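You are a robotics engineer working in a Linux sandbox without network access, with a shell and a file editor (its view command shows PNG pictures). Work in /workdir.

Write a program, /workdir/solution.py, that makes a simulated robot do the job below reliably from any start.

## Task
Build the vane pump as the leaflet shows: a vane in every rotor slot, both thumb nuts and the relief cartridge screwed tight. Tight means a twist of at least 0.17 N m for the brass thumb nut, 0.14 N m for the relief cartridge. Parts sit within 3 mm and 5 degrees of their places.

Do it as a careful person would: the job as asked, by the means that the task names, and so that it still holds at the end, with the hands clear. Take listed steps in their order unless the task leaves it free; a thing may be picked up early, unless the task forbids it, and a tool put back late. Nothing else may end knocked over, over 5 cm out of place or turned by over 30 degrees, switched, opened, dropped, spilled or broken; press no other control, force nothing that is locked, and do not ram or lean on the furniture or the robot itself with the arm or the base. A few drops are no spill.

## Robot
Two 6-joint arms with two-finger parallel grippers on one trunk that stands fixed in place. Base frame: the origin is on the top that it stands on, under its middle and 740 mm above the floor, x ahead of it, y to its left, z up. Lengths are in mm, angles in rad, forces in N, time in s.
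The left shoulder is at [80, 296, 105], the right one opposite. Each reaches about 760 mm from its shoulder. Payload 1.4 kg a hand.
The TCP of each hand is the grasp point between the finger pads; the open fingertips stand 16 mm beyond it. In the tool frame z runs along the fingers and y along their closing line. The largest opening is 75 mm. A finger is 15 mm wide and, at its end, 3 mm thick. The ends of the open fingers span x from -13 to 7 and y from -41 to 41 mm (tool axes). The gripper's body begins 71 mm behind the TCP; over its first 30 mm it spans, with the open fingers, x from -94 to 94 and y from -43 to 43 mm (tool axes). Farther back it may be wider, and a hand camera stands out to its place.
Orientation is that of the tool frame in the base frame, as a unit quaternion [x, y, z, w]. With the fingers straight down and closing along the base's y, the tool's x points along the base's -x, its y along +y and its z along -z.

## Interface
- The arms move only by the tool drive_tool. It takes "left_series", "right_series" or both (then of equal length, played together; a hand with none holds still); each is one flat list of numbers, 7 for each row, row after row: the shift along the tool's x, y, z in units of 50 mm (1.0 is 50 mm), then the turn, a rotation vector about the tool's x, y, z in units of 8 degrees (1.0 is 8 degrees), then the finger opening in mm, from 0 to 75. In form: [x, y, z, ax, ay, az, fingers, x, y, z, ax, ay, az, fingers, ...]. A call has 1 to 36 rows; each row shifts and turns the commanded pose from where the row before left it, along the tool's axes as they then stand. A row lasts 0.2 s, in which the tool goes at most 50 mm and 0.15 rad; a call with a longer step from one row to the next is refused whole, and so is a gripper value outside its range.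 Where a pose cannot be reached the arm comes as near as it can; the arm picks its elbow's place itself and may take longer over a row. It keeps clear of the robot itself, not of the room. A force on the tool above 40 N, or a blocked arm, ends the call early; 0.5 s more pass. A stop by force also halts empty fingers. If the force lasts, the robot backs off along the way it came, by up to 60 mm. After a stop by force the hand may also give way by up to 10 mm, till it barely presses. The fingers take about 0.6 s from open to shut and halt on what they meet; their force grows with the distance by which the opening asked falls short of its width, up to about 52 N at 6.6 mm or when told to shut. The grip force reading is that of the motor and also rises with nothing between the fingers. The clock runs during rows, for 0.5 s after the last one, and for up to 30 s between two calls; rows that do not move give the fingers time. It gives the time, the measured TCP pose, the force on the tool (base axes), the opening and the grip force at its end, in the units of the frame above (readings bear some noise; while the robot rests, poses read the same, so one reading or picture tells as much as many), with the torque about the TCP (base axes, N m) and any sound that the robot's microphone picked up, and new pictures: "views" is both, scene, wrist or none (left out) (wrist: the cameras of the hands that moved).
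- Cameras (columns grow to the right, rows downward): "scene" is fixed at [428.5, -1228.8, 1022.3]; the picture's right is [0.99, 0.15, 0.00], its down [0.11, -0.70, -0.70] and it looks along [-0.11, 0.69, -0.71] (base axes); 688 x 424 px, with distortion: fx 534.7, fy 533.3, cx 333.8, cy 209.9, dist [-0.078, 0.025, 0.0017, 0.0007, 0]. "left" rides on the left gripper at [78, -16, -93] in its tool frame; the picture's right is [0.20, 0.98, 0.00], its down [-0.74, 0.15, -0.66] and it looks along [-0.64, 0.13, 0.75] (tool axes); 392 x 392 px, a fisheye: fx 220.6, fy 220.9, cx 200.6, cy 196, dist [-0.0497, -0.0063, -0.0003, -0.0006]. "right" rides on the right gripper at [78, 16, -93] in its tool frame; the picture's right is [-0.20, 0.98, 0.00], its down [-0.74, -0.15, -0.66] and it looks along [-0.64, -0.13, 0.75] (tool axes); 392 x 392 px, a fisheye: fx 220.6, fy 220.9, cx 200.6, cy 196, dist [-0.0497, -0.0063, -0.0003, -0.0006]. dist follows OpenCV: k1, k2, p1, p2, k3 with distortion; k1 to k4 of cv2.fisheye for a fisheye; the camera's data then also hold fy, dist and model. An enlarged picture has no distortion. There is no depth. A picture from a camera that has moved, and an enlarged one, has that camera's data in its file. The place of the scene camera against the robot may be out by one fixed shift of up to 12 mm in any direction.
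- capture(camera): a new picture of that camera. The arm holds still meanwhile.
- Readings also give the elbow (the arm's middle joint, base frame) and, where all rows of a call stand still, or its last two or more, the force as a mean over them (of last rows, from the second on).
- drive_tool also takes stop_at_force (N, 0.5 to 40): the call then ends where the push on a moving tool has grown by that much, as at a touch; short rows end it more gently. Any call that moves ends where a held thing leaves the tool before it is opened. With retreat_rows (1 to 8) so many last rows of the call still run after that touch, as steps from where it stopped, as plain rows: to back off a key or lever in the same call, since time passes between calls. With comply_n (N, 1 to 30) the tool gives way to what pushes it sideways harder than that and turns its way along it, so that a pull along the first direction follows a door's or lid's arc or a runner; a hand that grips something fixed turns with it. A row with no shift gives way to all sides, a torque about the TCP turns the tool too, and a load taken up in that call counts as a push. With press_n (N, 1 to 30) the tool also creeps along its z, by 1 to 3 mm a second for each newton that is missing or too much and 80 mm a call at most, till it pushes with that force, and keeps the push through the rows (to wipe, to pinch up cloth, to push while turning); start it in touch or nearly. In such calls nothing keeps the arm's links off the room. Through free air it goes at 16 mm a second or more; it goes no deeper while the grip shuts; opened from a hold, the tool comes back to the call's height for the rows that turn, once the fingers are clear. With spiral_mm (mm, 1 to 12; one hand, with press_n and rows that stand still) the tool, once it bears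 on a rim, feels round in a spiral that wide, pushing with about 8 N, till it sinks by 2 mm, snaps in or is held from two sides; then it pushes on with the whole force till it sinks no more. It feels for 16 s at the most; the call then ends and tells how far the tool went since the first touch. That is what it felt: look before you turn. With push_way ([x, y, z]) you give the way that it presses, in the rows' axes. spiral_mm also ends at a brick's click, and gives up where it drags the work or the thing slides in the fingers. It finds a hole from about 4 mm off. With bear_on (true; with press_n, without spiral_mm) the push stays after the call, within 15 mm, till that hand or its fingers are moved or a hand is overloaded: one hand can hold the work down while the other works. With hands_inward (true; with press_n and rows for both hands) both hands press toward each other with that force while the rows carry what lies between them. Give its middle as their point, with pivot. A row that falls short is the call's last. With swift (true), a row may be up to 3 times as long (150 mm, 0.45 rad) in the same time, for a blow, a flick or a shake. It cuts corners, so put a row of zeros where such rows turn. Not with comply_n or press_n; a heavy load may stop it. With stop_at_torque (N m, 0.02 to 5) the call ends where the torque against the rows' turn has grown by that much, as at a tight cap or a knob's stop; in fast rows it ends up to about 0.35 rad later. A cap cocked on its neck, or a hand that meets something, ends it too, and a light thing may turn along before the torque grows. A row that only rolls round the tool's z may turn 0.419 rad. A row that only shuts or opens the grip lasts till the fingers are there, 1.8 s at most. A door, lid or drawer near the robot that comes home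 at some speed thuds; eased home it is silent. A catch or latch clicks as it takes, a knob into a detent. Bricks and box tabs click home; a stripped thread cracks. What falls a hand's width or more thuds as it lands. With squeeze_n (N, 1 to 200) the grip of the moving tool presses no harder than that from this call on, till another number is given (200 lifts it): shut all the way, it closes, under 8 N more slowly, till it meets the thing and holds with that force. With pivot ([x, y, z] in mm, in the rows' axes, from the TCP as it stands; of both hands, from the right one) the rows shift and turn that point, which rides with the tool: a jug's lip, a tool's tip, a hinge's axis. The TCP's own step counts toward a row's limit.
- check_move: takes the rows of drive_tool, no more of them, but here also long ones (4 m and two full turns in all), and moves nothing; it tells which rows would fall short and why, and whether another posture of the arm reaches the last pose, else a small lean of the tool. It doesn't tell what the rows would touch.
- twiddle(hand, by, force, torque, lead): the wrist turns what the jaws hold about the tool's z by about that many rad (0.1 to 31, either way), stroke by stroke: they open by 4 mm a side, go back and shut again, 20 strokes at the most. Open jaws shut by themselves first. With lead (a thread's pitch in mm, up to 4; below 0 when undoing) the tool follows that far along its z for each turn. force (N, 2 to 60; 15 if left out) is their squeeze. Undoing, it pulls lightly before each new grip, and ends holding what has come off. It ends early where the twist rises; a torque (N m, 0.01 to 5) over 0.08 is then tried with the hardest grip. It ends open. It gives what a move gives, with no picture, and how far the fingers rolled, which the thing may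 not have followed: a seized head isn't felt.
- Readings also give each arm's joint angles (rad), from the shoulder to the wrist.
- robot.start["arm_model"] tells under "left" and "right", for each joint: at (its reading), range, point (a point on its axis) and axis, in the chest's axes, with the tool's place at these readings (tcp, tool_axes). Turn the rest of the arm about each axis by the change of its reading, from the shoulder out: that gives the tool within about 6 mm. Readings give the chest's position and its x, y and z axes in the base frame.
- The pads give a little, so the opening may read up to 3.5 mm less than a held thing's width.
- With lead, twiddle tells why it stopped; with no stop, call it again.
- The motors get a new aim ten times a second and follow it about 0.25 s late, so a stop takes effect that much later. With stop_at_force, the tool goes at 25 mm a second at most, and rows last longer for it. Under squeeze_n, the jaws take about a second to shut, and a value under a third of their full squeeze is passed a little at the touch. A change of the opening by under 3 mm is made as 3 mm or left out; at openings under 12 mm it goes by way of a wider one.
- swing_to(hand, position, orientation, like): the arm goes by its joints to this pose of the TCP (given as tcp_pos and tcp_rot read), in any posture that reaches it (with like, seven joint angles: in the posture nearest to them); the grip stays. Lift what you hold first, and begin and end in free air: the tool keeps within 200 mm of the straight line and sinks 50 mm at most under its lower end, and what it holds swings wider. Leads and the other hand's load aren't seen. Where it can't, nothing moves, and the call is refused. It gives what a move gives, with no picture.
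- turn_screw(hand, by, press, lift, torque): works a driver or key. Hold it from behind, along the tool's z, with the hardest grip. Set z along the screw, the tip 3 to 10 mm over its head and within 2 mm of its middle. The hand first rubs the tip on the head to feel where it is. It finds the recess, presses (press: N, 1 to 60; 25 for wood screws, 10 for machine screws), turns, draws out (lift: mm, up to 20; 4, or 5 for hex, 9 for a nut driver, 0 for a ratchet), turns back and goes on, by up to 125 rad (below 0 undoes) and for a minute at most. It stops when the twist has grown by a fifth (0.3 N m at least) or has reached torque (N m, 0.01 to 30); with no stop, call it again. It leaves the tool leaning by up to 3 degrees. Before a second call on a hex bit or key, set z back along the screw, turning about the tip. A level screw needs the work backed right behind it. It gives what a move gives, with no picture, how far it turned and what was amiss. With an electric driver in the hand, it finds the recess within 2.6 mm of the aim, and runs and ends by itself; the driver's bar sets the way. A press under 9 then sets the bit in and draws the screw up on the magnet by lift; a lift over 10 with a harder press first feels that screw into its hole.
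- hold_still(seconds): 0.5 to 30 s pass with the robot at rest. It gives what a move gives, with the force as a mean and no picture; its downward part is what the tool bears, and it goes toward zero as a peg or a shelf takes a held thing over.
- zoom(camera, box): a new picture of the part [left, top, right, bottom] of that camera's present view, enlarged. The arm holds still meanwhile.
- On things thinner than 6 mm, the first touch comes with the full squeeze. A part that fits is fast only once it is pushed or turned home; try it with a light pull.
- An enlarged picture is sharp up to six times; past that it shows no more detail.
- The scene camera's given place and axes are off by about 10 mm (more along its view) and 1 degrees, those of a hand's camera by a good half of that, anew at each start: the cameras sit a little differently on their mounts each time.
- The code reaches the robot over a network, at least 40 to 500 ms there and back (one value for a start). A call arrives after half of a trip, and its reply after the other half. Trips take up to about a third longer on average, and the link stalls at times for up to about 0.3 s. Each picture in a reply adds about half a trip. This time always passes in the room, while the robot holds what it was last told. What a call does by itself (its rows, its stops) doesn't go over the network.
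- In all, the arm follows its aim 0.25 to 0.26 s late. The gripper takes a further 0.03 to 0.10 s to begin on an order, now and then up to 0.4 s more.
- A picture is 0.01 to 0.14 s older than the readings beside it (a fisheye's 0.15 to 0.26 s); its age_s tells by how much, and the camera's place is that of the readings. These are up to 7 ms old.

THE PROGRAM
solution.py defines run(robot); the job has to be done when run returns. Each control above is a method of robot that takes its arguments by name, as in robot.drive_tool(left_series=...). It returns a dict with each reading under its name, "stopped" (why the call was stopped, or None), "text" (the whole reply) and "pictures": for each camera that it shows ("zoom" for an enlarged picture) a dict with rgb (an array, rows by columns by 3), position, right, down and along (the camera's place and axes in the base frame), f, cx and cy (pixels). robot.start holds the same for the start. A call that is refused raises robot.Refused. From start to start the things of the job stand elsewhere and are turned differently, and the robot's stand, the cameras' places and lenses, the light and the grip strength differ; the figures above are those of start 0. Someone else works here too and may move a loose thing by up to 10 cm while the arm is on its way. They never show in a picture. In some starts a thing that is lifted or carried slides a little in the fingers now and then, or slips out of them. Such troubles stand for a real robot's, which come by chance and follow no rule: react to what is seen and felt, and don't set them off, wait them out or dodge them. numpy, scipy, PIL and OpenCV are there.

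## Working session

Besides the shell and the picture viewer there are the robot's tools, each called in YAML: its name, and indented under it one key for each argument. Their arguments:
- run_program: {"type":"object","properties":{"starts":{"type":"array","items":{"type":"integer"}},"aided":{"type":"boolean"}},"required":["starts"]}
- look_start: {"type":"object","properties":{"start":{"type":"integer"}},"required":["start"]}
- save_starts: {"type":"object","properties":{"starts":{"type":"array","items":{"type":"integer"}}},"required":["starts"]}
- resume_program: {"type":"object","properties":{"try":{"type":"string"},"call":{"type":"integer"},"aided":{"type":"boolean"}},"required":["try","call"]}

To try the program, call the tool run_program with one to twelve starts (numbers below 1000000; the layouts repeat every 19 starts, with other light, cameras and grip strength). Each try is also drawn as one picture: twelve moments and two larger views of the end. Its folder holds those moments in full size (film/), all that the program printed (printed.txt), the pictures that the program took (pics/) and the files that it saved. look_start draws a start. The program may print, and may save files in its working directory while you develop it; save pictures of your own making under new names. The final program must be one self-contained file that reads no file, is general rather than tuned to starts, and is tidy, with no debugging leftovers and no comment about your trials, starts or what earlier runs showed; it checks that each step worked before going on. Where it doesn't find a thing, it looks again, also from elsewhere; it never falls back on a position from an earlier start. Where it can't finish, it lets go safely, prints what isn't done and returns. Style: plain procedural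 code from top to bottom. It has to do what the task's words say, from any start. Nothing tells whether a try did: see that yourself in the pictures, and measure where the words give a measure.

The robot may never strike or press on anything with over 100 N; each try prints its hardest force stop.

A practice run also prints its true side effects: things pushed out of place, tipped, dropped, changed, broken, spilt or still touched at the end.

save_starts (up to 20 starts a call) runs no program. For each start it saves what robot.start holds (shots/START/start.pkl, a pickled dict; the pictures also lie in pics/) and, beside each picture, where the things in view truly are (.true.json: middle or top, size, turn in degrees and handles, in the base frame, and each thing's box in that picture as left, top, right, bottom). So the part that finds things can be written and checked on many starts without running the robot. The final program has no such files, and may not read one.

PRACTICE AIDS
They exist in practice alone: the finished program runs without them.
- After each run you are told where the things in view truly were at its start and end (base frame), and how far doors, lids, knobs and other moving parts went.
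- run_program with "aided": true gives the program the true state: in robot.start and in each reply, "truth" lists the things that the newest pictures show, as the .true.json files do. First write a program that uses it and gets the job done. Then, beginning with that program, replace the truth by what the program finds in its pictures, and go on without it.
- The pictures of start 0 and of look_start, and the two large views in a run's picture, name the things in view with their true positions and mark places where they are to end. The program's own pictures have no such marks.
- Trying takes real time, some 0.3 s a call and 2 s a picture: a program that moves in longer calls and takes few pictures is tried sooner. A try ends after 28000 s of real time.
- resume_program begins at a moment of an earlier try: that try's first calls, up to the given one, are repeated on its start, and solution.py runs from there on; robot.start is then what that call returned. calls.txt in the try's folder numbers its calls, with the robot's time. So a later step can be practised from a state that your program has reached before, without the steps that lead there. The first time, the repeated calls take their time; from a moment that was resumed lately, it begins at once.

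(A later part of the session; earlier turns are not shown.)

View /workdir/v/a.png

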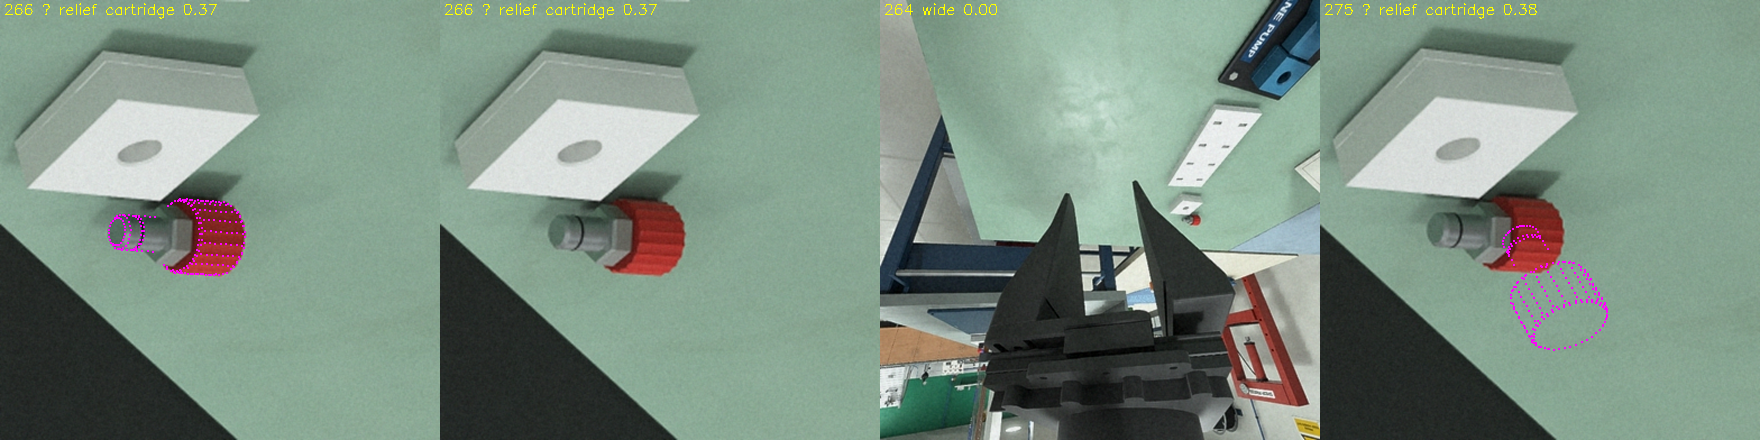

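```bash
cd /workdir; wc -l src/*.py; cat src/a_geo.py src/d_arm.py
```

```text
   221 src/a_geo.py
   179 src/b_shapes.py
   181 src/c_vision.py
   156 src/d_arm.py
   272 src/e_plan.py
   313 src/f_look.py
   180 src/g_find.py
   269 src/h_hand.py
   240 src/i_job.py
   148 src/j_screw.py
    86 src/k_run.py
  2245 total
import os

os.environ.setdefault('OPENBLAS_NUM_THREADS', '1')

from itertools import islice, product
from math import cos, sin

import cv2
import numpy as np
from numpy.linalg import inv, norm
from scipy.optimize import linear_sum_assignment
from scipy.spatial import ConvexHull, cKDTree
from scipy.spatial.transform import Rotation

cv2.setNumThreads(1)
PI = np.pi
DEG = PI / 180
UP = np.array([0., 0., 1.])


class Record:
    """A few named values."""

    def __init__(self, **values):
        vars(self).update(values)


class Trouble(Exception):
    """A step did not work."""


# ---------------------------------------------------------------- poses

def pose(p=(0, 0, 0), turn=(0, 0, 0)):
    """A 4 x 4 pose from a place and a rotation vector."""
    T = np.eye(4)
    T[:3, :3] = cv2.Rodrigues(np.array(turn, float))[0]
    T[:3, 3] = p
    return T


def shift(x=0., y=0., z=0.):
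    return np.array([[1, 0, 0, x], [0, 1, 0, y], [0, 0, 1, z], [0, 0, 0, 1.]])


def rot_x(a):
    return np.array([[1, 0, 0, 0], [0, cos(a), -sin(a), 0], [0, sin(a), cos(a), 0], [0, 0, 0, 1.]])


def rot_y(a):
    return np.array([[cos(a), 0, sin(a), 0], [0, 1, 0, 0], [-sin(a), 0, cos(a), 0], [0, 0, 0, 1.]])


def rot_z(a):
    return np.array([[cos(a), -sin(a), 0, 0], [sin(a), cos(a), 0, 0], [0, 0, 1, 0], [0, 0, 0, 1.]])


def twist(T):
    """The six numbers (place, rotation vector) that pose() makes T from."""
    R = T[:3, :3]
    w = np.array([R[2, 1] - R[1, 2], R[0, 2] - R[2, 0], R[1, 0] - R[0, 1]]) / 2
    s, c = norm(w), (np.trace(R) - 1) / 2
    if c < 0 and s < 1e-3:
        return np.r_[T[:3, 3], cv2.Rodrigues(R)[0].ravel()]
    return np.r_[T[:3, 3], w * (np.arctan2(s, c) / s if s > 1e-12 else 1)]


def moved(T, points):
    return np.asarray(points, float) @ T[:3, :3].T + T[:3, 3]


def yaw_of(T):
    return np.arctan2(T[1, 0] - T[0, 1], T[0, 0] + T[1, 1])


def tilt_of(T):
    return np.arccos(np.clip(T[2, 2], -1, 1))


def wrap(a, period=2 * PI):
    return (a + period / 2) % period - period / 2


def unit(v):
    return v / (norm(v, axis=-1, keepdims=True) + 1e-12)


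def blend(A, B, s):
    """The pose at the share s of the straight way from A to B."""
    d = twist(inv(A) @ B) * s
    return A @ pose(d[:3], d[3:])


# ---------------------------------------------------------------- shapes
# A shape is a list of convex solids and a table of short pieces of its edges. A row of the table
# holds the piece's middle, the way to its end, the normals of the two faces that meet there, a flag
# for a crease (other edges show only where they are the outline), and how deep in a hole it lies.

def edge_rows(a, b, n1, n2, crease, step, sunk=0.):
    n = max(1, int(round(norm(b - a) / step)))
    points = a + (b - a) * ((np.arange(n) + 0.5) / n)[:, None]
    return np.c_[points, np.tile(np.r_[(b - a) / (2 * n), n1, n2, crease, sunk], (n, 1))]


def solid(*levels, step=2.):
    """The convex solid round some (outline, height) levels."""
    points = np.vstack([np.c_[outline, np.full(len(outline), z)] for outline, z in levels])
    hull = ConvexHull(points)
    planes, rows = hull.equations, []
    for i, k in product(range(len(planes)), range(3)):
        j = hull.neighbors[i, k]
        flat = planes[i, :3] @ planes[j, :3]
        if j > i and flat < 0.9999:
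            a, b = points[np.delete(hull.simplices[i], k)]
            rows.append(edge_rows(a, b, planes[i, :3], planes[j, :3], flat < 0.8, step))
    planes = planes[np.unique(planes.round(3) + 0., axis=0, return_index=True)[1]]
    return Record(solids=[(planes, points[hull.vertices])], edges=np.vstack(rows))


def mark(outline, z, normal=UP, step=2.):
    """A closed line on a face: a hole's rim or a print."""
    points = np.c_[outline, np.full(len(outline), z)]
    rows = [edge_rows(a, b, normal, normal, 1, step) for a, b in zip(points, np.roll(points, 1, 0))]
    return Record(solids=[], edges=np.vstack(rows))


def hole(rim, foot, z, depth, step=2.):
    """A hole in the level z whose bevel runs from the outline rim down to the outline foot."""
    points, rows = np.c_[foot, np.full(len(foot), z - depth)], []
    for a, b in zip(points, np.roll(points, -1, 0)):
        normal = unit(unit(np.cross(UP, b - a)) + 0.8 * UP)
        rows.append(edge_rows(a, b, normal, normal, 1, step, depth))
    return joined(mark(rim, z, step=step), Record(solids=[], edges=np.vstack(rows)))


def unmarked(shape):
    """The shape as something that only hides what lies behind it."""
    return Record(solids=shape.solids, edges=shape.edges[:0])


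def placed(T, shape):
    R, e = T[:3, :3], shape.edges
    edges = np.c_[moved(T, e[:, :3]), e[:, 3:6] @ R.T, e[:, 6:9] @ R.T, e[:, 9:12] @ R.T, e[:, 12:]]
    back = inv(T)
    return Record(solids=[(planes @ back, moved(T, corners)) for planes, corners in shape.solids], edges=edges)


def joined(*shapes):
    return Record(solids=[s for shape in shapes for s in shape.solids],
                  edges=np.vstack([np.zeros((0, 14))] + [shape.edges for shape in shapes]))


def corners_of(shape):
    return np.vstack([corners for _, corners in shape.solids])


def circle(r, n=24, x=0., y=0., phase=0.):
    a = phase + np.arange(n) * 2 * PI / n
    return np.c_[x + r * np.cos(a), y + r * np.sin(a)]


def rectangle(length, width, x=0., y=0.):
    return np.array([[1, 1], [-1, 1], [-1, -1], [1, -1]]) * [length / 2, width / 2] + [x, y]


def bevelled(outline, z0, z1, bevel, step=2.):
    """A prism with bevelled top and bottom edges; outline(inset) gives its outline."""
    return solid((outline(bevel), z0), (outline(0), z0 + bevel), (outline(0), z1 - bevel), (outline(bevel), z1),
                 step=step)


def capped(outline, z0, z1, bevel, step=2.):
    """A prism with a bevelled top edge."""
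    return solid((outline(0), z0), (outline(0), z1 - bevel), (outline(bevel), z1), step=step)


def prism(outline, z0, z1, step=2.):
    return solid((outline, z0), (outline, z1), step=step)


def knurled(tips, valleys, teeth, z0, z1, bevel, step=2.):
    """A toothed wheel with bevelled ends; its solid is the core inside the teeth."""
    star = circle(1, 2 * teeth)
    radii = np.tile([tips, valleys], teeth)[:, None]
    rings = np.array([np.c_[star * (radii - inset), np.full(len(star), z)]
                      for inset, z in ((bevel, z0), (0, z0 + bevel), (0, z1 - bevel), (bevel, z1))])
    ahead = np.roll(rings, -1, 1)
    sides = unit(np.cross(ahead[:-1] - rings[:-1], rings[1:] - rings[:-1]))
    faces = [np.tile(-UP, (len(star), 1)), *sides, np.tile(UP, (len(star), 1))]
    rows = [edge_rows(rings[k, i], ahead[k, i], faces[k][i], faces[k + 1][i], 1, step)
            for k, i in product(range(4), range(len(star)))]
    rows += [edge_rows(rings[1, i], rings[2, i], sides[1, i - 1], sides[1, i], 1, step) for i in range(0, len(star), 2)]
    core = bevelled(lambda i: circle(valleys - 0.03 - i, teeth, phase=PI / teeth), z0, z1, bevel)
    return Record(solids=core.solids, edges=np.vstack(rows))


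def band(radius, z):
    """A line round a shaft."""
    points = np.c_[circle(radius + 0.05), np.full(24, z)]
    rows = [edge_rows(a, b, *[unit((a + b) * [1, 1, 0])] * 2, 1, 9) for a, b in zip(points, np.roll(points, 1, 0))]
    return Record(solids=[], edges=np.vstack(rows))


def hidden(eye, points, solids, slack=0.3):
    """Which points are hidden from the eye by one of the solids."""
    span = norm(eye - points, axis=1)
    way = (eye - points) / span[:, None]
    out = np.zeros(len(points), bool)
    for planes, corners in solids:
        middle = corners.mean(0)
        radius = norm(corners - middle, axis=1).max()
        along = ((middle - points) * way).sum(1)
        near = np.flatnonzero(~out & (along > -radius)
                              & (((middle - points) ** 2).sum(1) - along ** 2 < radius ** 2))
        if len(near):
            rate = way[near] @ planes[:, :3].T
            t = -(points[near] @ planes[:, :3].T + planes[:, 3] + 0.02) / np.where(abs(rate) < 1e-9, 1e-9, rate)
            enter = np.where(rate < -1e-9, t, 0).max(1).clip(0)
            leave = np.minimum(np.where(rate >= -1e-9, t, np.inf).min(1), span[near])
            out[near] = leave - enter > slack
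    return out


# ---------------------------------------------------------------- the arms
# Joints, from the shoulder out: swing, shoulder, elbow, wrist pitch, wrist yaw, roll.

LOWEST = np.array([-2.5, -1.5, 0.32, -1.5, -1.5, -2.02])
HIGHEST = np.array([2.5, 2.0, 3.0, 1.505, 1.5, 2.02])
AXES = (2, 1, 1, 1, 0, 2)
UPPER_ARM, FOREARM, WRIST, HAND = 264., (245., 60.), 74., np.array([44., 0., 166.3])
FRICTION = np.array([5.5, 15.5, 12.5, 8.5, 9.5, 10.5]) / 1000  # how far a joint trails its command
BACKLASH = np.array([2.7, 1., 0.1, 1.1, 2., 2.2]) / 1000
STIFFNESS = np.array([80., 80., 80., 10., 10., 10.]) * 1000  # N mm / rad
DOWN = rot_y(PI)

world = Record()


def other_arm(arm):
    return world.arms[arm is world.arms[0]]


def link_poses(arm, q):
    """The frames of the six joints, and last that of the tool."""
    frames = [shift(*arm.base) @ rot_z(q[0])]
    frames.append(frames[-1] @ shift(20) @ rot_y(q[1]))
    frames.append(frames[-1] @ shift(0, 0, UPPER_ARM) @ rot_y(q[2] - PI / 2))
    frames.append(frames[-1] @ shift(FOREARM[0], 0, FOREARM[1]) @ rot_y(q[3] - PI / 2))
    frames.append(frames[-1] @ shift(0, 0, -WRIST) @ rot_x(q[4]))
    frames.append(frames[-1] @ rot_z(q[5]))
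    return frames + [frames[-1] @ DOWN @ shift(*HAND)]


def tool_pose(arm, q):
    return link_poses(arm, q)[-1]


def joints_for(arm, T):
    """The joint angles that put the tool at T; not numbers where the arm is too short."""
    w = T[:3, 3] - T[:3, :3] @ HAND - arm.base
    swing = np.arctan2(w[1], w[0])
    M = rot_z(-swing) @ T @ DOWN
    pitch = np.arctan2(M[0, 2], M[2, 2])
    out, up = np.hypot(w[0], w[1]) - 20 + WRIST * sin(pitch), w[2] + WRIST * cos(pitch)
    fore = np.hypot(*FOREARM)
    bend = (out ** 2 + up ** 2 - UPPER_ARM ** 2 - fore ** 2) / (2 * UPPER_ARM * fore)
    if abs(bend) > 1:
        return np.full(6, np.nan)
    bend = np.arccos(bend)
    shoulder = np.arctan2(out, up) - np.arctan2(fore * sin(bend), UPPER_ARM + fore * cos(bend))
    elbow = bend + np.arctan2(FOREARM[1], FOREARM[0])
    return np.array([swing, shoulder, elbow, pitch + PI - shoulder - elbow,
                     -np.arcsin(np.clip(M[1, 2], -1, 1)), np.arctan2(M[1, 0], M[1, 1])])


def joint_torques(frames, point, force, first=0):
    """What a force at a point of the arm, beyond joint number first, does to the joints up to it."""
    levers = np.array([point - F[:3, 3] for F in frames[:6]])
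    axes = np.array([F[:3, k] for F, k in zip(frames, AXES)])
    return (np.cross(levers, force) * axes).sum(1) * (np.arange(6) <= first)


def joint_errors(arm, q, belief=None):
    """How far the true joint angles lie from those read: six offsets, and sag under the arm's weight."""
    errors = (world.belief if belief is None else belief)[arm.slots]
    frames = link_poses(arm, q)
    weights = [(1, (frames[1] + frames[2])[:3, 3] / 2, 12), (2, (frames[2] + frames[3])[:3, 3] / 2, 10),
               (4, frames[4][:3, 3], 9), (5, moved(frames[6], (-30, 0, -100)), 9)]
    load = sum(joint_torques(frames, point, -weight * UP, joint) for joint, point, weight in weights) / 1000
    return errors[:6] + load * [0, errors[6], errors[7], errors[8], errors[8], 0]


def true_joints(arm, belief=None):
    return arm.read - arm.play + joint_errors(arm, arm.read, belief)


def hand_pose(arm, belief=None):
    return tool_pose(arm, true_joints(arm, belief))


def slack(arm, q):
    """How far the true angles q are from the nearest stop of a joint; below zero beyond it."""
    if np.isnan(q[0]):
        return -1.
    errors = world.belief[arm.slots]
    read = q - errors[:6] - np.array([0, 8, 0, 0, 0, 0]) * errors[6] - np.array([0, 0, 5.6, 0, 0, 0]) * errors[7]
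    return min((read - LOWEST).min(), (HIGHEST - read).min(), (q - LOWEST).min() + 0.015, (HIGHEST - q).min() + 0.015)


def camera_pose(picture):
    axes = np.c_[picture['right'], picture['down'], picture['along']]
    return pose(picture['position'], Rotation.from_matrix(axes).as_rotvec())


def read_joints(arm, reply):
    """The joint angles of a reply, refined by the place of the tool that comes with them."""
    j = reply[arm.name + '_joint angles']
    T = tool_pose(arm, [-arm.side * j[0], j[1], j[3], j[4], arm.side * (j[5] - PI / 2), arm.side * j[6]])
    T[:3, 3] += 0.7 * (reply[arm.name + '_tcp_pos'] - T[:3, 3])
    return joints_for(arm, T)


def take_reading(reply):
    world.reply = reply
    for arm in world.arms:
        q = read_joints(arm, reply)
        arm.play = np.clip(arm.play + q - arm.read, -BACKLASH, BACKLASH)
        arm.read, arm.width = q, reply[arm.name + '_width']
    return reply


def new_arm(name, side, start):
    arm = Record(name=name, side=side, base=np.round(start['chest position']) + [60, 300 * side, 0], grip=75.,
                 held=None, doubt=25., lessons=[], failures=[], play=np.zeros(6), bias=np.zeros(6), heading=np.zeros(6),
                 friction=FRICTION.copy(), lens=start['pictures'][name], slots=slice(3, 12) if side > 0 else slice(12, 21))
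    arm.read = arm.aim = read_joints(arm, start)
    arm.mount = inv(tool_pose(arm, arm.read)) @ camera_pose(arm.lens)
    return arm


def row_between(T, U, opening):
    d = twist(inv(T) @ U)
    return [round(float(x), 7) for x in (*d[:3] / 50, *d[3:] / (8 * DEG), opening)]


def send(arm, aims, grip=None, **options):
    """Commands these joint angles one after another, in as many rows as it takes."""
    arm.grip = arm.grip if grip is None else float(np.clip(grip, 0, 75))
    rows, T = [], tool_pose(arm, arm.aim)
    for aim in aims:
        aim = np.clip(aim, LOWEST - 0.025, HIGHEST + 0.025)
        d = twist(inv(T) @ tool_pose(arm, aim))
        n = int(max(norm(d[:3]) / 42, norm(d[3:]) / 0.13)) + 1
        for k in range(1, n + 1):
            U = tool_pose(arm, arm.aim + (aim - arm.aim) * k / n)
            rows.append(row_between(T, U, arm.grip))
            T = U
        arm.aim = aim
    for k in range(0, len(rows), 36):
        series = {arm.name + '_series': sum(rows[k:k + 36], [])}
        reply = take_reading(world.robot.drive_tool(**series, **options))
        if reply['stopped']:
            anchor(arm)
            raise Trouble('the %s arm was stopped: %s' % (arm.name, reply['stopped']))
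    return reply


def anchor(arm):
    """Sets the command to where the arm is, for the robot changes it at a stop and in its own motions."""
    arm.aim = arm.read.clip(LOWEST, HIGHEST)
    T = tool_pose(arm, arm.aim)
    try:
        world.robot.swing_to(hand=arm.name, position=T[:3, 3].tolist(), like=world.reply[arm.name + '_joint angles'],
                             orientation=Rotation.from_matrix(T[:3, :3]).as_quat().tolist())
    except world.robot.Refused:
        pass
    take_reading(world.robot.hold_still(seconds=0.5))
```

```bash
cd /workdir; cat src/e_plan.py src/f_look.py
```

```text
# ---------------------------------------------------------------- keeping clear of things
# An arm is taken as a set of balls (x, y, z, radius), and all else as convex solids whose faces
# look along BEARINGS.

BEARINGS = np.vstack([np.c_[circle(cos(a), n), np.full(n, sin(a))]
                      for a, n in ((0, 16), (29.2 * DEG, 8), (60 * DEG, 4), (PI / 2, 1))])
LEVERS = np.array([450, 450, 350, 260, 200, 110])  # how far a rad of each joint moves the hand
MARGIN = 14.
HOVER = 45.
CLUTTER = 30.  # loose things stay below this height


def bounds(points, yaw=0., grow=0.):
    normals = BEARINGS @ rot_z(yaw)[:3, :3].T
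    return np.c_[normals, -(points @ normals.T).max(0) - grow]


def level_bounds(z):
    return np.tile([0, 0, 1, -z], (len(BEARINGS), 1))


def balls_between(a, b, radius, n):
    return np.c_[np.linspace(a, b, n), np.full(n, radius)]


def moved_balls(T, balls):
    return np.c_[moved(T, balls[:, :3]), balls[:, 3]]


def ball_gap(a, b):
    return (norm(a[:, None, :3] - b[:, :3], axis=2) - a[:, 3:] - b[:, 3]).min()


def link_balls(frames):
    """Balls for the base and upper arm (the first seven), the forearm and the wrist."""
    base, shoulder, elbow, pitch, yaw = (F[:3, 3] for F in frames[:5])
    return np.vstack([[*base[:2], 85, 50], balls_between(shoulder, elbow, 46, 6), balls_between(elbow, pitch, 52, 6),
                      balls_between(pitch, yaw, 45, 2)])


def hand_balls(arm, opening, load=None):
    """Balls for the hand's body (the first 17), the fingers at this opening and the points of a load, in the tool frame."""
    rows = [[x, y, -76, 20] for x in (-74, -53, -32, -11) for y in (-27, 0, 27)]
    rows += [[-48, 0, -112, 40], [-44, 0, -152, 38], [15, 0, -106, 20], [50, 0, -102, 20], [*arm.mount[:3, 3], 24]]
    finger = [[x, y, -55, 8] for x in np.linspace(-88, 0, 9) for y in (7, 19)] + [[-66, 11, -46, 8]]
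    for z in (14.8, 11, 6, 0, -7, -14, -22, -32, -43):
        front, pad, outer, back = (np.interp(-z, -FINGER[:, 0], column) for column in FINGER.T[1:])
        for s in np.linspace(0, 1, int((front - back) / (4.5 + (16 - z) / 8)) + 2):
            r = max(1.2, (outer - pad) / 2 * (1 - 0.3 * s))
            finger.append([front - r / 2 + s * (back - front + r), pad + r, z, r])
    rows += [[x, side * (opening / 2 + y), z, r] for (x, y, z, r), side in product(finger, (-1, 1))]
    return np.vstack([rows] + ([] if load is None else [np.c_[load, np.zeros(len(load))]]))


def bulk_points(kind):
    """Points that fill the bulk of a thing."""
    corners = corners_of(kind.shape)
    ticks = [np.linspace(a, b, int((b - a) / 13) + 2) for a, b in zip(corners.min(0), corners.max(0))]
    points = np.array(list(product(*ticks)))
    points[:, :2] *= kind.radius / norm(points[:, :2], axis=1, keepdims=True).clip(kind.radius)
    return points


def room_for(arm, opening=None, but=(), floor=CLUTTER):
    """What the arm has to keep clear of, apart from the things in but."""
    mast = np.vstack([np.c_[circle(r, x=x), np.full(24, z)] for x, z, r in ((0, 70, 48), (-60, 700, 30), (-300, 700, 30))])
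    solids = [level_bounds(floor), bounds(mast)]
    foot = corners_of(solid((rectangle(76, 204), 3), (circle(42), 60)))
    solids += [bounds(foot + a.base * [1, 1, 0]) for a in world.arms]
    for thing in world.things:
        if thing not in but and thing.in_hand is None:
            solids += [bounds(moved(thing.T, corners), yaw_of(thing.T), thing.doubt) for corners in thing.kind.blocks]
    other = other_arm(arm)
    frames = link_poses(other, true_joints(other))
    load = None if arm.held in (None, *but) else moved(arm.held.in_hand, bulk_points(arm.held.kind))
    return Record(planes=np.vstack(solids).astype(np.float32).T,
                  hand=hand_balls(arm, arm.width if opening is None else opening, load),
                  other=np.r_[link_balls(frames), moved_balls(frames[6], hand_balls(other, other.width)[:17]),
                              [[*moved(frames[6], (-15, y, -20)), 42] for y in (-30, 30)]])


def solid_gaps(balls, room):
    balls = balls.astype(np.float32)
    depth = (balls[:, :3] @ room.planes[:3] + room.planes[3]).reshape(len(balls), -1, len(BEARINGS)).max(2)
    return (depth - balls[:, 3:]).min(0)


def gaps(arm, q, room, first=2):
    """How far the arm at q, from its ball number first on, is from each solid of the room, the other arm and itself."""
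    frames = link_poses(arm, q)
    links, hand = link_balls(frames), moved_balls(frames[6], room.hand)
    balls = np.r_[links[first:], hand]
    return np.r_[solid_gaps(balls, room), ball_gap(balls, room.other) - 40, ball_gap(hand, links[:6]) - 5]


def distance(a, b):
    return norm((a - b) * LEVERS)


def way_is_free(arm, a, b, room, ends):
    """Whether the straight way between joint angles keeps the margin, or gains it near the ends."""
    n = int(distance(a, b) / 14) + 2
    for k in sorted(range(n), key=lambda k: -(k & -k)):
        q = a + (b - a) * k / (n - 1)
        need = np.min([gap - 1.5 + 0.15 * max(distance(q, end) - 45, 0) for end, gap in ends], axis=0).clip(None, MARGIN)
        if (gaps(arm, q, room) < need).any():
            return False
    return True


def leaning(arm, T, otherwise):
    """The joint angles that put the tool at T, leaning it outward where they must."""
    outward = rot_z(np.arctan2(*(T[:3, 3] - arm.base)[1::-1]))
    for lean in np.arange(0, 0.9, 0.05):
        q = joints_for(arm, shift(*T[:3, 3]) @ outward @ rot_y(-lean) @ outward.T @ shift(*-T[:3, 3]) @ T)
        if slack(arm, q) > 0:
            return q
    return otherwise


def raised(arm, q, height):
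    return leaning(arm, shift(0, 0, height) @ tool_pose(arm, q), q)


def backed(arm, T, rise=0.):
    """The joint angles for the tool to hover over T."""
    return leaning(arm, shift(0, 0, rise) @ T @ shift(0, 0, -HOVER), joints_for(arm, T))


def permitted(arm, T, opening):
    """Whether the robot, which keeps clear of itself, lets the tool come down to T and move about there."""
    q = joints_for(arm, T)
    low, high = (p - joint_errors(arm, p) for p in (q, raised(arm, q, 60)))
    stops = [arm.aim, np.r_[0, high[1:]], high, low]
    poses = [tool_pose(arm, p) for a, b in zip(stops, stops[1:]) for p in np.linspace(a, b, 8, endpoint=False)]
    poses += [shift(x, y) @ tool_pose(arm, low) for x, y in circle(5, 4)]
    rows = [row_between(A, B, opening) for A, B in zip(poses, poses[1:])]
    text = world.robot.check_move(**{arm.name + '_series': sum(rows, [])})['text']
    short = text.split('(')[0].replace(',', ' ').split()
    return not any(str(len(rows) - k) in short for k in range(4))


def tucked(swing, roll=0.):
    return np.array([swing, -0.42, 1.82, 1.42, 0, roll])


def route(arm, goal, start=None):
    """Joint angles by way of which the arm gets to the goal, or None."""
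    start = true_joints(arm) if start is None else start
    room = room_for(arm)
    ends = [(q, gaps(arm, q, room)) for q in (start, goal)]
    stops = [[q, *(raised(arm, q, h) for h in (25, 55, 100)), tucked(q[0], q[5]), tucked(q[0])] for q in (start, goal)]
    lift = max(tool_pose(arm, q)[2, 3] for q in (start, goal))
    for q, own in zip((start, goal), stops):
        own += [raised(arm, q, lift + h - tool_pose(arm, q)[2, 3]) for h in (0, 25)]
    chance = np.random.default_rng(0)
    known = {}

    def free(a, b):
        key = a.tobytes() + b.tobytes()
        if key not in known:
            known[key] = way_is_free(arm, a, b, room, ends)
        return known[key]

    for _ in range(4):
        ways = [[start, a, b, goal] for a, b in product(*stops)]
        for way in sorted(ways, key=lambda way: sum(map(distance, way, way[1:]))):
            if free(*way[:2]) and free(*way[2:]) and free(*way[1:3]):
                return [b for a, b in zip(way, way[1:]) if distance(a, b) > 0.5]
        for own in stops:
            guesses = [own[chance.integers(len(own))] + chance.normal(0, [0.3, 0.3, 0.3, 0.3, 0.15, 0.6]) for _ in range(10)]
            own += [q for q in guesses if slack(arm, q) > 0]
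    return None


# ---------------------------------------------------------------- moving
# The joints trail their command by their friction, so the command is put ahead by that much.

def load_droop(arm, q):
    """How far the weight of the held thing pulls the joints from their command."""
    if arm.held is None:
        return 0
    frames = link_poses(arm, q)
    return joint_torques(frames, frames[6][:3, 3], -arm.held.kind.weight * UP, 5) / STIFFNESS


def follow(arm, path, grip=None, **options):
    """Moves through a list of true joint angles, a row for each."""
    aims, last = [], true_joints(arm)
    for q in path:
        arm.heading = np.where(abs(q - last) > 3e-4, np.sign(q - last), arm.heading)
        lead = arm.bias + arm.heading * (arm.friction + BACKLASH)
        aims.append(q - joint_errors(arm, q) - load_droop(arm, q) + lead)
        last = q
    return send(arm, aims, grip, **options)


def travel(arm, goal, grip=None):
    """Moves through free air to the true joint angles goal, and learns how the joints trail."""
    way = None if np.isnan(goal[0]) else route(arm, goal)
    if way is None:
        raise Trouble('the %s arm finds no free way' % arm.name)
    path, last_leg = [true_joints(arm)], np.zeros(6)
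    for q in way:
        last_leg = q - path[-1]
        n = int(max(distance(path[-1], q) / 42, abs(last_leg).max() / 0.12)) + 2
        path += [path[-1] + last_leg * sin(PI / 2 * (k + 1) / (n + 1)) ** 2 / sin(PI / 2 * n / (n + 1)) ** 2
                 for k in range(n)]
    follow(arm, path[1:] + [goal], grip)
    if abs(arm.read - arm.aim - load_droop(arm, goal)).max() > 0.06:
        anchor(arm)
        raise Trouble('the %s arm fell short' % arm.name)
    short = (goal - true_joints(arm)).clip(-0.012, 0.012) * (abs(last_leg) > 0.04)
    arm.bias = arm.bias + 0.12 * short
    arm.friction = (arm.friction + 0.06 * short * arm.heading).clip(0.6 * FRICTION, 1.5 * FRICTION)


def line(arm, T, step=10., grip=None, start=None, **options):
    """Moves the tool straight to T, by so many mm a row."""
    start = hand_pose(arm) if start is None else start
    d = twist(inv(start) @ T)
    n = int(max(norm(d[:3]), 80 * norm(d[3:])) / step) + 1
    path = [joints_for(arm, blend(start, T, k / n)) for k in range(1, n + 1)]
    if np.isnan(path).any():
        raise Trouble('a place is beyond the reach of the %s arm' % arm.name)
    return follow(arm, path + path[-1:], grip, **options)


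def nudge(arm, step, boost=0., rows=2):
    """Moves some joints by small true angles and leaves the others slack."""
    heading = np.sign(step)
    arm.heading = np.where(heading, heading, arm.heading)
    lead = heading * (arm.friction * (1 + boost) + BACKLASH) - arm.play * abs(heading)
    rest = arm.read + arm.bias - load_droop(arm, arm.read)
    return send(arm, [rest + lead + step * min(k + 1, rows - 1) / (rows - 1) for k in range(rows)])


JOINT_SETS = [np.flatnonzero(used) for used in product((0, 1), repeat=6) if 0 < sum(used) < 6]


def settle(arm, goal, point, tolerance, tries=10):
    """Nudges the joints till a point of the tool is where it would be at the true angles goal.

    tolerance is how far it may be off sideways and in height (mm), in tilt and in turn (rad).
    Returns the miss that is left, in tolerances.
    """
    frames = link_poses(arm, goal)
    axes = np.array([F[:3, k] for F, k in zip(frames, AXES)])
    levers = moved(frames[6], point) - [F[:3, 3] for F in frames[:6]]
    J = np.r_[np.cross(axes, levers).T, axes.T] / np.repeat(tolerance, (2, 1, 2, 1))[:, None]
    boost = np.zeros(6)
    for k in range(tries):
        before = true_joints(arm)
        miss = J @ (goal - before)
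        if norm(miss) < 1 + (k / tries) ** 2:
            break
        if norm(miss) > 25:
            raise Trouble('the %s hand is far from where it was sent' % arm.name)
        plans = [(joints, np.linalg.lstsq(J[:, joints], miss, rcond=None)[0]) for joints in JOINT_SETS]
        joints, angles = min(plans, key=lambda p: norm(J[:, p[0]] @ p[1] - miss) ** 2 + norm(J[:, p[0]] * 0.0012) ** 2
                             + (p[1] @ p[1]) * 300)
        step = np.zeros(6)
        step[joints] = angles
        nudge(arm, step, boost * (np.sign(step) == arm.heading))
        boost = np.where((true_joints(arm) - before) * step < 0.3 * step ** 2, boost + 0.2, 0)
    return norm(J @ (goal - true_joints(arm)))


def set_grip(arm, opening, **options):
    return send(arm, [arm.aim], opening, **options)


# ---------------------------------------------------------------- taking pictures

def lens_pixels(lens, rays):
    """Where rays (x / z, y / z) fall in a camera's own, distorted picture."""
    K = np.array([[lens['f'], 0, lens['cx']], [0, lens['fy'], lens['cy']], [0, 0, 1]])
    rays = np.array(rays, float).reshape(1, -1, 2)
    if lens['model'] == 'fisheye':
        return cv2.fisheye.distortPoints(rays, K, np.array(lens['dist'], float))[0]
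    points = np.c_[rays[0], np.ones(rays.shape[1])]
    return cv2.projectPoints(points, np.zeros(3), np.zeros(3), K, np.array(lens['dist'], float))[0][:, 0]


def lens_rays(lens, pixels):
    K = np.array([[lens['f'], 0, lens['cx']], [0, lens['fy'], lens['cy']], [0, 0, 1]])
    undistort = cv2.fisheye.undistortPoints if lens['model'] == 'fisheye' else cv2.undistortPoints
    return undistort(np.array(pixels, float).reshape(1, -1, 2), K, np.array(lens['dist'], float)).reshape(-1, 2)


def enlarge(name, lens, camera, points):
    """An enlarged picture of just that part of a camera's view in which the points lie."""
    d = moved(inv(camera), points)
    rays = (d[:, :2] / np.maximum(d[:, 2:], 1)).clip(-1.9, 1.9)
    middle, half = (rays.min(0) + rays.max(0)) / 2, np.maximum(np.ptp(rays, axis=0) / 2, 0.05)
    if lens['model'] == 'fisheye':
        half = half.max()
    wanted = np.r_[middle - half, middle + half]
    last = np.array(lens['rgb'].shape[1::-1]) - 1.
    box = lens_pixels(lens, wanted).ravel()
    for _ in range(40):
        box = np.r_[box[:2].clip(0, last - 20), box[2:].clip(20, last)]
        got = lens_rays(lens, box[[[0, 1], [2, 1], [2, 3], [0, 3]]])
        box = box + 0.6 * lens['f'] * (np.arctan(wanted) - np.arctan(np.r_[got.min(0), got.max(0)]))
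    low = box[:2].clip(0, last - 20)
    box = np.r_[low, box[2:].clip(low + 20, last)]
    reply = world.robot.zoom(camera=name, box=[float(x) for x in box])
    return make_view(reply['pictures']['zoom'], camera)


def look(arm, points, hand=None):
    """A picture of the points by the hand's camera; hand is the tool's pose in the points' frame."""
    return enlarge(arm.name, arm.lens, (hand_pose(arm) if hand is None else hand) @ arm.mount, points)


def box_points(T, size):
    return moved(T, np.array(list(product((-0.5, 0.5), repeat=3))) * size)


def calibrate_mount(arm):
    """Finds where the hand's camera truly sits from the outlines of the fingers at two openings."""
    sights = []
    for opening in (25, 75):
        send(arm, [arm.aim] * 3, grip=opening)
        fingers = fingers_shape(arm.width)
        for y in (0,) if opening < 50 else (-42, 42):
            view = look(arm, box_points(shift(0, y, -5), (10, 55, 60)), np.eye(4))
            sights.append((view, fingers, ()))
    spread = (8, 5, 8, 0.006, 0.006, 0.006)
    along = arm.mount[:3, 2]
    fits = [fit(sights, shift(*(depth * along)), spread, (30, 20, 14, 10, 7, 5, 3, 2, 1.3, 0.9), np.eye(4))
            for depth in (0, 10, -10)]
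    best = max(fits, key=lambda f: f.score)
    if best.score > 0.4:
        arm.mount = inv(best.T) @ arm.mount


# ---------------------------------------------------------------- learning the arms' errors
# world.belief holds the pump's x, y and yaw, then nine errors for each arm. Each sight of the pump,
# or of a thing that stands level on the table, corrects it.

ERROR_SPREAD = [0.025] * 6 + [0.0015, 0.003, 0.005]
MODEL_NOISE = np.diag([0.5, 0.5, 0.5, 0.003, 0.003, 0.003]) ** 2


def pump_pose(belief=None):
    x, y, yaw = (world.belief if belief is None else belief)[:3]
    return shift(x, y) @ rot_z(yaw)


def levelled(T, z=0.):
    return shift(*T[:2, 3], z) @ rot_z(yaw_of(T))


def learn(arm, found, expected, rows=range(6)):
    """Corrects the belief by a fit made from the arm's present pose; expected(belief, T) is where the thing is."""
    in_hand, rows = inv(hand_pose(arm)) @ found.T, list(rows)
    if any(n >= len(rows) and distance(q, arm.read) < 60 for n, q in arm.lessons):
        return True

    def miss(belief):
        T = hand_pose(arm, belief) @ in_hand
        return twist(inv(expected(belief, T)) @ T)[rows]

    belief, P = world.belief, world.belief_cov
    noise = (4 * found.cov + MODEL_NOISE)[np.ix_(rows, rows)]
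    for _ in range(3):
        now = miss(belief)
        H = np.array([(miss(belief + 1e-5 * e) - now) / 1e-5 for e in np.eye(len(belief))]).T
        surprise = now + H @ (world.belief - belief)
        weight = inv(H @ P @ H.T + noise)
        belief = world.belief - P @ H.T @ weight @ surprise
    if surprise @ weight @ surprise > 12 * len(rows):
        return False
    world.belief, world.belief_cov = belief, P - P @ H.T @ weight @ H @ P
    found.T = hand_pose(arm) @ in_hand
    arm.lessons.append((len(rows), arm.read))
    return True


# ---------------------------------------------------------------- looking at things

def new_thing(kind, T, doubt):
    """doubt is how far (mm) the thing may be from T. A thing in a holder has its seat in the holder's frame."""
    thing = Record(kind=kind, T=T, doubt=doubt, rest=T[2, 3], in_hand=None, holder=None, seat=None, fitted=False,
                   seen_by=None)
    world.things.append(thing)
    return thing


def things_of(kind):
    return [thing for thing in world.things if thing.kind.name == kind.name]


def seen_at(arm, thing, T, doubt=0.):
    thing.T, thing.doubt, thing.seen_by = T, doubt, arm
    for other in world.things:
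        if other.holder is thing:
            seen_at(arm, other, T @ other.seat, doubt)


def vanes_in(thing):
    """The vanes that stand in the thing, if it is their holder."""
    return [vane for vane in things_of(VANE) if thing in things_of(HOLDER) and vane.holder is thing and vane.in_hand is None]


def screens_for(arm, thing=None):
    """The shapes that may hide the thing from the hand's camera."""
    hand = hand_pose(arm)
    if arm.held is not None:
        arm.held.T = hand @ arm.held.in_hand
    others = [t for t in world.things if t not in (thing, *vanes_in(thing)) and t.kind is not COVER and t.doubt < 12]
    screens = [placed(hand, fingers_shape(arm.width))]
    for other in others:  # the ring's solid has no bore, so it is kept below the top of the rotor in it
        over = max(0., (other.T - thing.T)[2, 3]) if other.kind is RING and thing in fitted(ROTOR) else 0.
        screens.append(placed(shift(0, 0, -2.5 * other.fitted - over) @ other.T, unmarked(other.kind.shape)))
    return screens


def points_of(thing, grow=0.):
    corners = corners_of(thing.kind.shape)
    return moved(thing.T, np.vstack([corners + grow * way for way in np.r_[np.eye(3), -np.eye(3)]]))


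def view_joints(arm, point, away, lean=0., side=0., roll=0.):
    """The joint angles from which the camera sees the point from so far away, if they are free."""
    bearing = np.arctan2(*(point - arm.base)[1::-1])
    in_tool = arm.mount[:3, 3] + away * unit(np.array([-0.5, 0.1 * arm.side, 0.86]))
    T = shift(*point) @ rot_z(bearing) @ rot_y(-lean) @ rot_x(side) @ rot_z(roll) @ DOWN @ shift(*-in_tool)
    q = joints_for(arm, T)
    if slack(arm, q) < 0.01 + arm.doubt / 300 or gaps(arm, q, room_for(arm)).min() < MARGIN:
        return None
    tall = [placed(t.T, unmarked(t.kind.shape)) for t in world.things
            if t.kind is LEAFLET or t.kind is PUMP and norm(point[:2] - t.T[:2, 3]) > 60]
    return None if hidden((T @ arm.mount)[:3, 3], np.array([point]), joined(*tall).solids)[0] else q


def go_to_view(arm, point, away, rolls=(0, 0.8, -0.8, 1.6, -1.6)):
    """Brings the camera to about so far from the point, as upright as it can. Tells whether it could."""
    for farther, lean, roll in product((1, 1.2, 1.5, 1.9, 2.4), (0, 0.15, 0.3, 0.5, 0.7), rolls):
        q = view_joints(arm, point, away * farther, lean, 0, roll)
        if q is not None and route(arm, q) is not None:
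            travel(arm, q)
            return True
    return False


def merit(found, length):
    """The score of a fit, less if not so long a stretch of its edges shows."""
    return found.score * min(found.length / length, 1)


def best_fit(sights, starts, spread, widths=(5, 3, 2, 1.3, 0.9, 0.7), length=1.):
    return max((fit(sights, T, spread, widths) for T in starts), key=lambda found: merit(found, length))


def sight_pump(arm):
    """Measures where the pump is against the hand, and learns from it. Tells whether it was seen."""
    pump = world.pump
    pump.T = pump_pose()
    view = look(arm, points_of(pump, 3 + min(pump.doubt + arm.doubt, 25)))
    screens = screens_for(arm, pump)
    sights, T = [(view, PUMP.shape, screens)], pump_pose()
    found = fit(sights, T, (4, 4, 4, 0.03, 0.03, 0.03), (8, 5, 3, 2, 1.3, 0.9, 0.7))
    if found.score < 0.33 or arm.doubt > 3:
        starts = [U for z in (0, -arm.doubt / 3, arm.doubt / 3)
                  for _, U in search(view, PUMP.shape, shift(0, 0, z) @ T, 15 + pump.doubt + arm.doubt,
                                     np.arange(-3, 4) * 2.5 * DEG, 1.5, screens, 1)]
        found = best_fit(sights, starts + [found.T], (10, 10, 15, 0.06, 0.06, 0.06), (14, 10, 7, 5, 3, 2, 1.3, 0.9, 0.7))
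    note('pump', arm, view, found, T)
    if found.score < 0.25 or not learn(arm, found, lambda belief, T: pump_pose(belief)):
        return False
    seen_at(arm, pump, found.T)
    arm.doubt /= 3
    return True


def colours_at(view, T, points):
    return sample(view.rgb, project(view, moved(T, points))).astype(float)


def vane_shows(view, T, in_pocket):
    """Whether the picture is brick red where the top of a vane at T would be. By a pocket, a dark red will do."""
    red, green, blue = np.median(colours_at(view, T, list(product((-4, -2, 0, 2, 4), (-0.7, 0, 0.7), (23.5,)))), axis=0)
    note('red', red - 2 * green + blue, (red + 4) / (green + 4))
    return red + 4 > 1.17 * (green + 4) if in_pocket else red - 2 * green + blue > 10


def sight_thing(arm, thing, radius=10., turn=0.1, view=None):
    """Measures a thing that stands level on the table or in its holder. Tells whether it is there."""
    if thing in vanes_in(thing.holder):
        view = look(arm, points_of(thing, 38))
        return sight_thing(arm, thing.holder, radius, turn / 2, view) and vane_shows(view, thing.T, True)
    kind, T = thing.kind, levelled(thing.T, thing.T[2, 3] if thing.seen_by is arm else thing.rest)
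    view = view or look(arm, points_of(thing, radius))
    shape, screens = joined(kind.shape, *[placed(vane.seat, VANE.shape) for vane in vanes_in(thing)]), screens_for(arm, thing)
    grain = max(0.3, 1.5 * norm(view.T[:3, 3] - T[:3, 3]) / view.f)
    steps = int(min(turn, kind.period / 2) * kind.radius / (2 * grain))
    turns = np.arange(-steps, steps + 1) * 2 * grain / kind.radius
    starts = [U @ spin for _, U in search(view, shape, T, radius, turns, grain, screens, 2) for spin in kind.spins]
    spread = (3, 3, 2.5, 0.1 if kind is LYING_CARTRIDGE else 0.012, 0.012, 0.1)
    found = best_fit([(view, shape, screens)], starts, spread, (7, 5, 3, 2, 1.3, 0.9, 0.7))
    note(kind.name, arm, view, found, thing.T)
    if found.score < 0.22:
        return False
    if kind is LYING_CARTRIDGE:
        found.T = found.T @ rot_x(-np.arctan2(found.T[2, 1], found.T[2, 2]))
    found.T = found.T @ rot_z(kind.period * round(wrap(yaw_of(T) - yaw_of(found.T)) / kind.period))
    if thing.rest is not None:
        learn(arm, found, lambda belief, T: levelled(T, thing.rest), (2, 4) if kind.upright else (2, 3, 4))
    seen_at(arm, thing, found.T, max(0., (norm((view.T - T)[:3, 3]) - 220) / 35))
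    for twin in things_of(kind):
        if twin is not thing and twin.holder is None and norm((twin.T - thing.T)[:3, 3]) < kind.radius + twin.doubt:
            world.things.remove(twin)
    return True


def lose(thing):
    """Forgets a thing and what it holds, so that it is looked for again."""
    world.things = [other for other in world.things if thing not in (other, other.holder)]
    world.last_seen = thing.T[:3, 3] * [1, 1, 0]
    if thing.holder is not None and thing.holder.kind is HOLDER:
        thing.holder.doubt = 10.


def sight_or_lose(arm, thing, radius, turn=0.1):
    if not sight_thing(arm, thing, radius, turn):
        if not thing.fitted:
            lose(thing)
        raise Trouble('the %s is not where it was' % thing.kind.name)


def holds(arm):
    """Whether the thing that was taken still keeps the fingers apart."""
    return arm.width > 0.5 * arm.held.gripped


def sight_held(arm, known=True, least=0.1):
    """Measures how the held thing sits in the fingers; the fit has to score at least least.

    If that is known, it is taken to sit as before or to have slid down, unless another pose fits clearly better.
    """
    if not holds(arm):
        raise Trouble('the %s has slipped out' % arm.held.kind.name)
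    thing, hand = arm.held, hand_pose(arm)
    thing.T = hand @ thing.in_hand
    pads = hand @ shift(0, 0, 12) @ rot_y(np.arctan2(-hand[2, 0], -hand[2, 2]))
    view = look(arm, points_of(thing, 5))
    fingers = [placed(hand, fingers_shape(arm.width))]
    sights = [[(view, placed(inv(pads) @ thing.T @ spin, thing.kind.shape), fingers)] for spin in thing.kind.spins]
    widths, spread = (10, 7, 5, 3, 2, 1.3, 0.9, 0.7), (1.5, 0.5, 1.5, 0.015, 0.06, 0.03)
    length = 0.75 * fit(sights[0], pads, spread, (0.7,)).length + 1
    fits = [(0., best_fit(sight, [pads @ shift(x, 0, x) for x in (0, 1.5, -1.5)], spread, widths, length)) for sight in sights]
    for sight, z in product(sights if known else (), (0, 2, 4, 6)):
        fits.append((0.06 if z else 0.08, fit(sight, pads @ shift(0, 0, z), (0.1, 0.1, 0.7, 0.002, 0.004, 0.002))))
    if max(found.score for _, found in fits) < 0.3 or abs(arm.width - thing.gripped) > 2:
        far = [pads @ shift(x, 0, z) @ rot_y(a) for x, z, a in product((-4, 0, 4), (0, 4, 8), (-0.2, 0, 0.2))]
        far += [pads @ rot_z(a) for a in (-0.36, -0.18, 0.18, 0.36) if thing.kind is not VANE]
        rough = best_fit(sights[0], far, (3, 0.5, 3, 0.06, 0.15, 0.1), (20, 14) + widths, length)
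        fits += [(-0.08, fit(sight, rough.T, spread, widths)) for sight in sights]
    found = max(fits, key=lambda pair: pair[0] + merit(pair[1], length))[1]
    T = found.T @ inv(pads) @ thing.T
    note('held ' + thing.kind.name, arm, view, Record(T=T, score=found.score, length=found.length), thing.T)
    if found.score < least:
        raise Trouble('the %s does not sit in the fingers as it should' % thing.kind.name)
    thing.T, thing.in_hand, thing.gripped = T, inv(hand) @ T, arm.width


def calibrate_arm(arm):
    """Looks at the pump from several sides."""
    middle = moved(world.pump.T, (20, 0, 40))
    for away, side, roll in ((300, 0, 0), (260, 0, 1.1), (250, 0.2, -1.1), (240, -0.2, 0.3), (235, 0, 1.9), (235, 0, -1.9)):
        q = next((q for lean in (0, 0.15, 0.3, 0.5, 0.7) for far in (1, 1.3)
                  if (q := view_joints(arm, middle, away * far, lean, side, roll)) is not None), None)
        if q is not None and route(arm, q) is not None:
            travel(arm, q)
            sight_pump(arm)
    if arm.doubt > 10:
        raise Trouble('the %s camera does not see the pump' % arm.name)


def note(*_):
    pass
```

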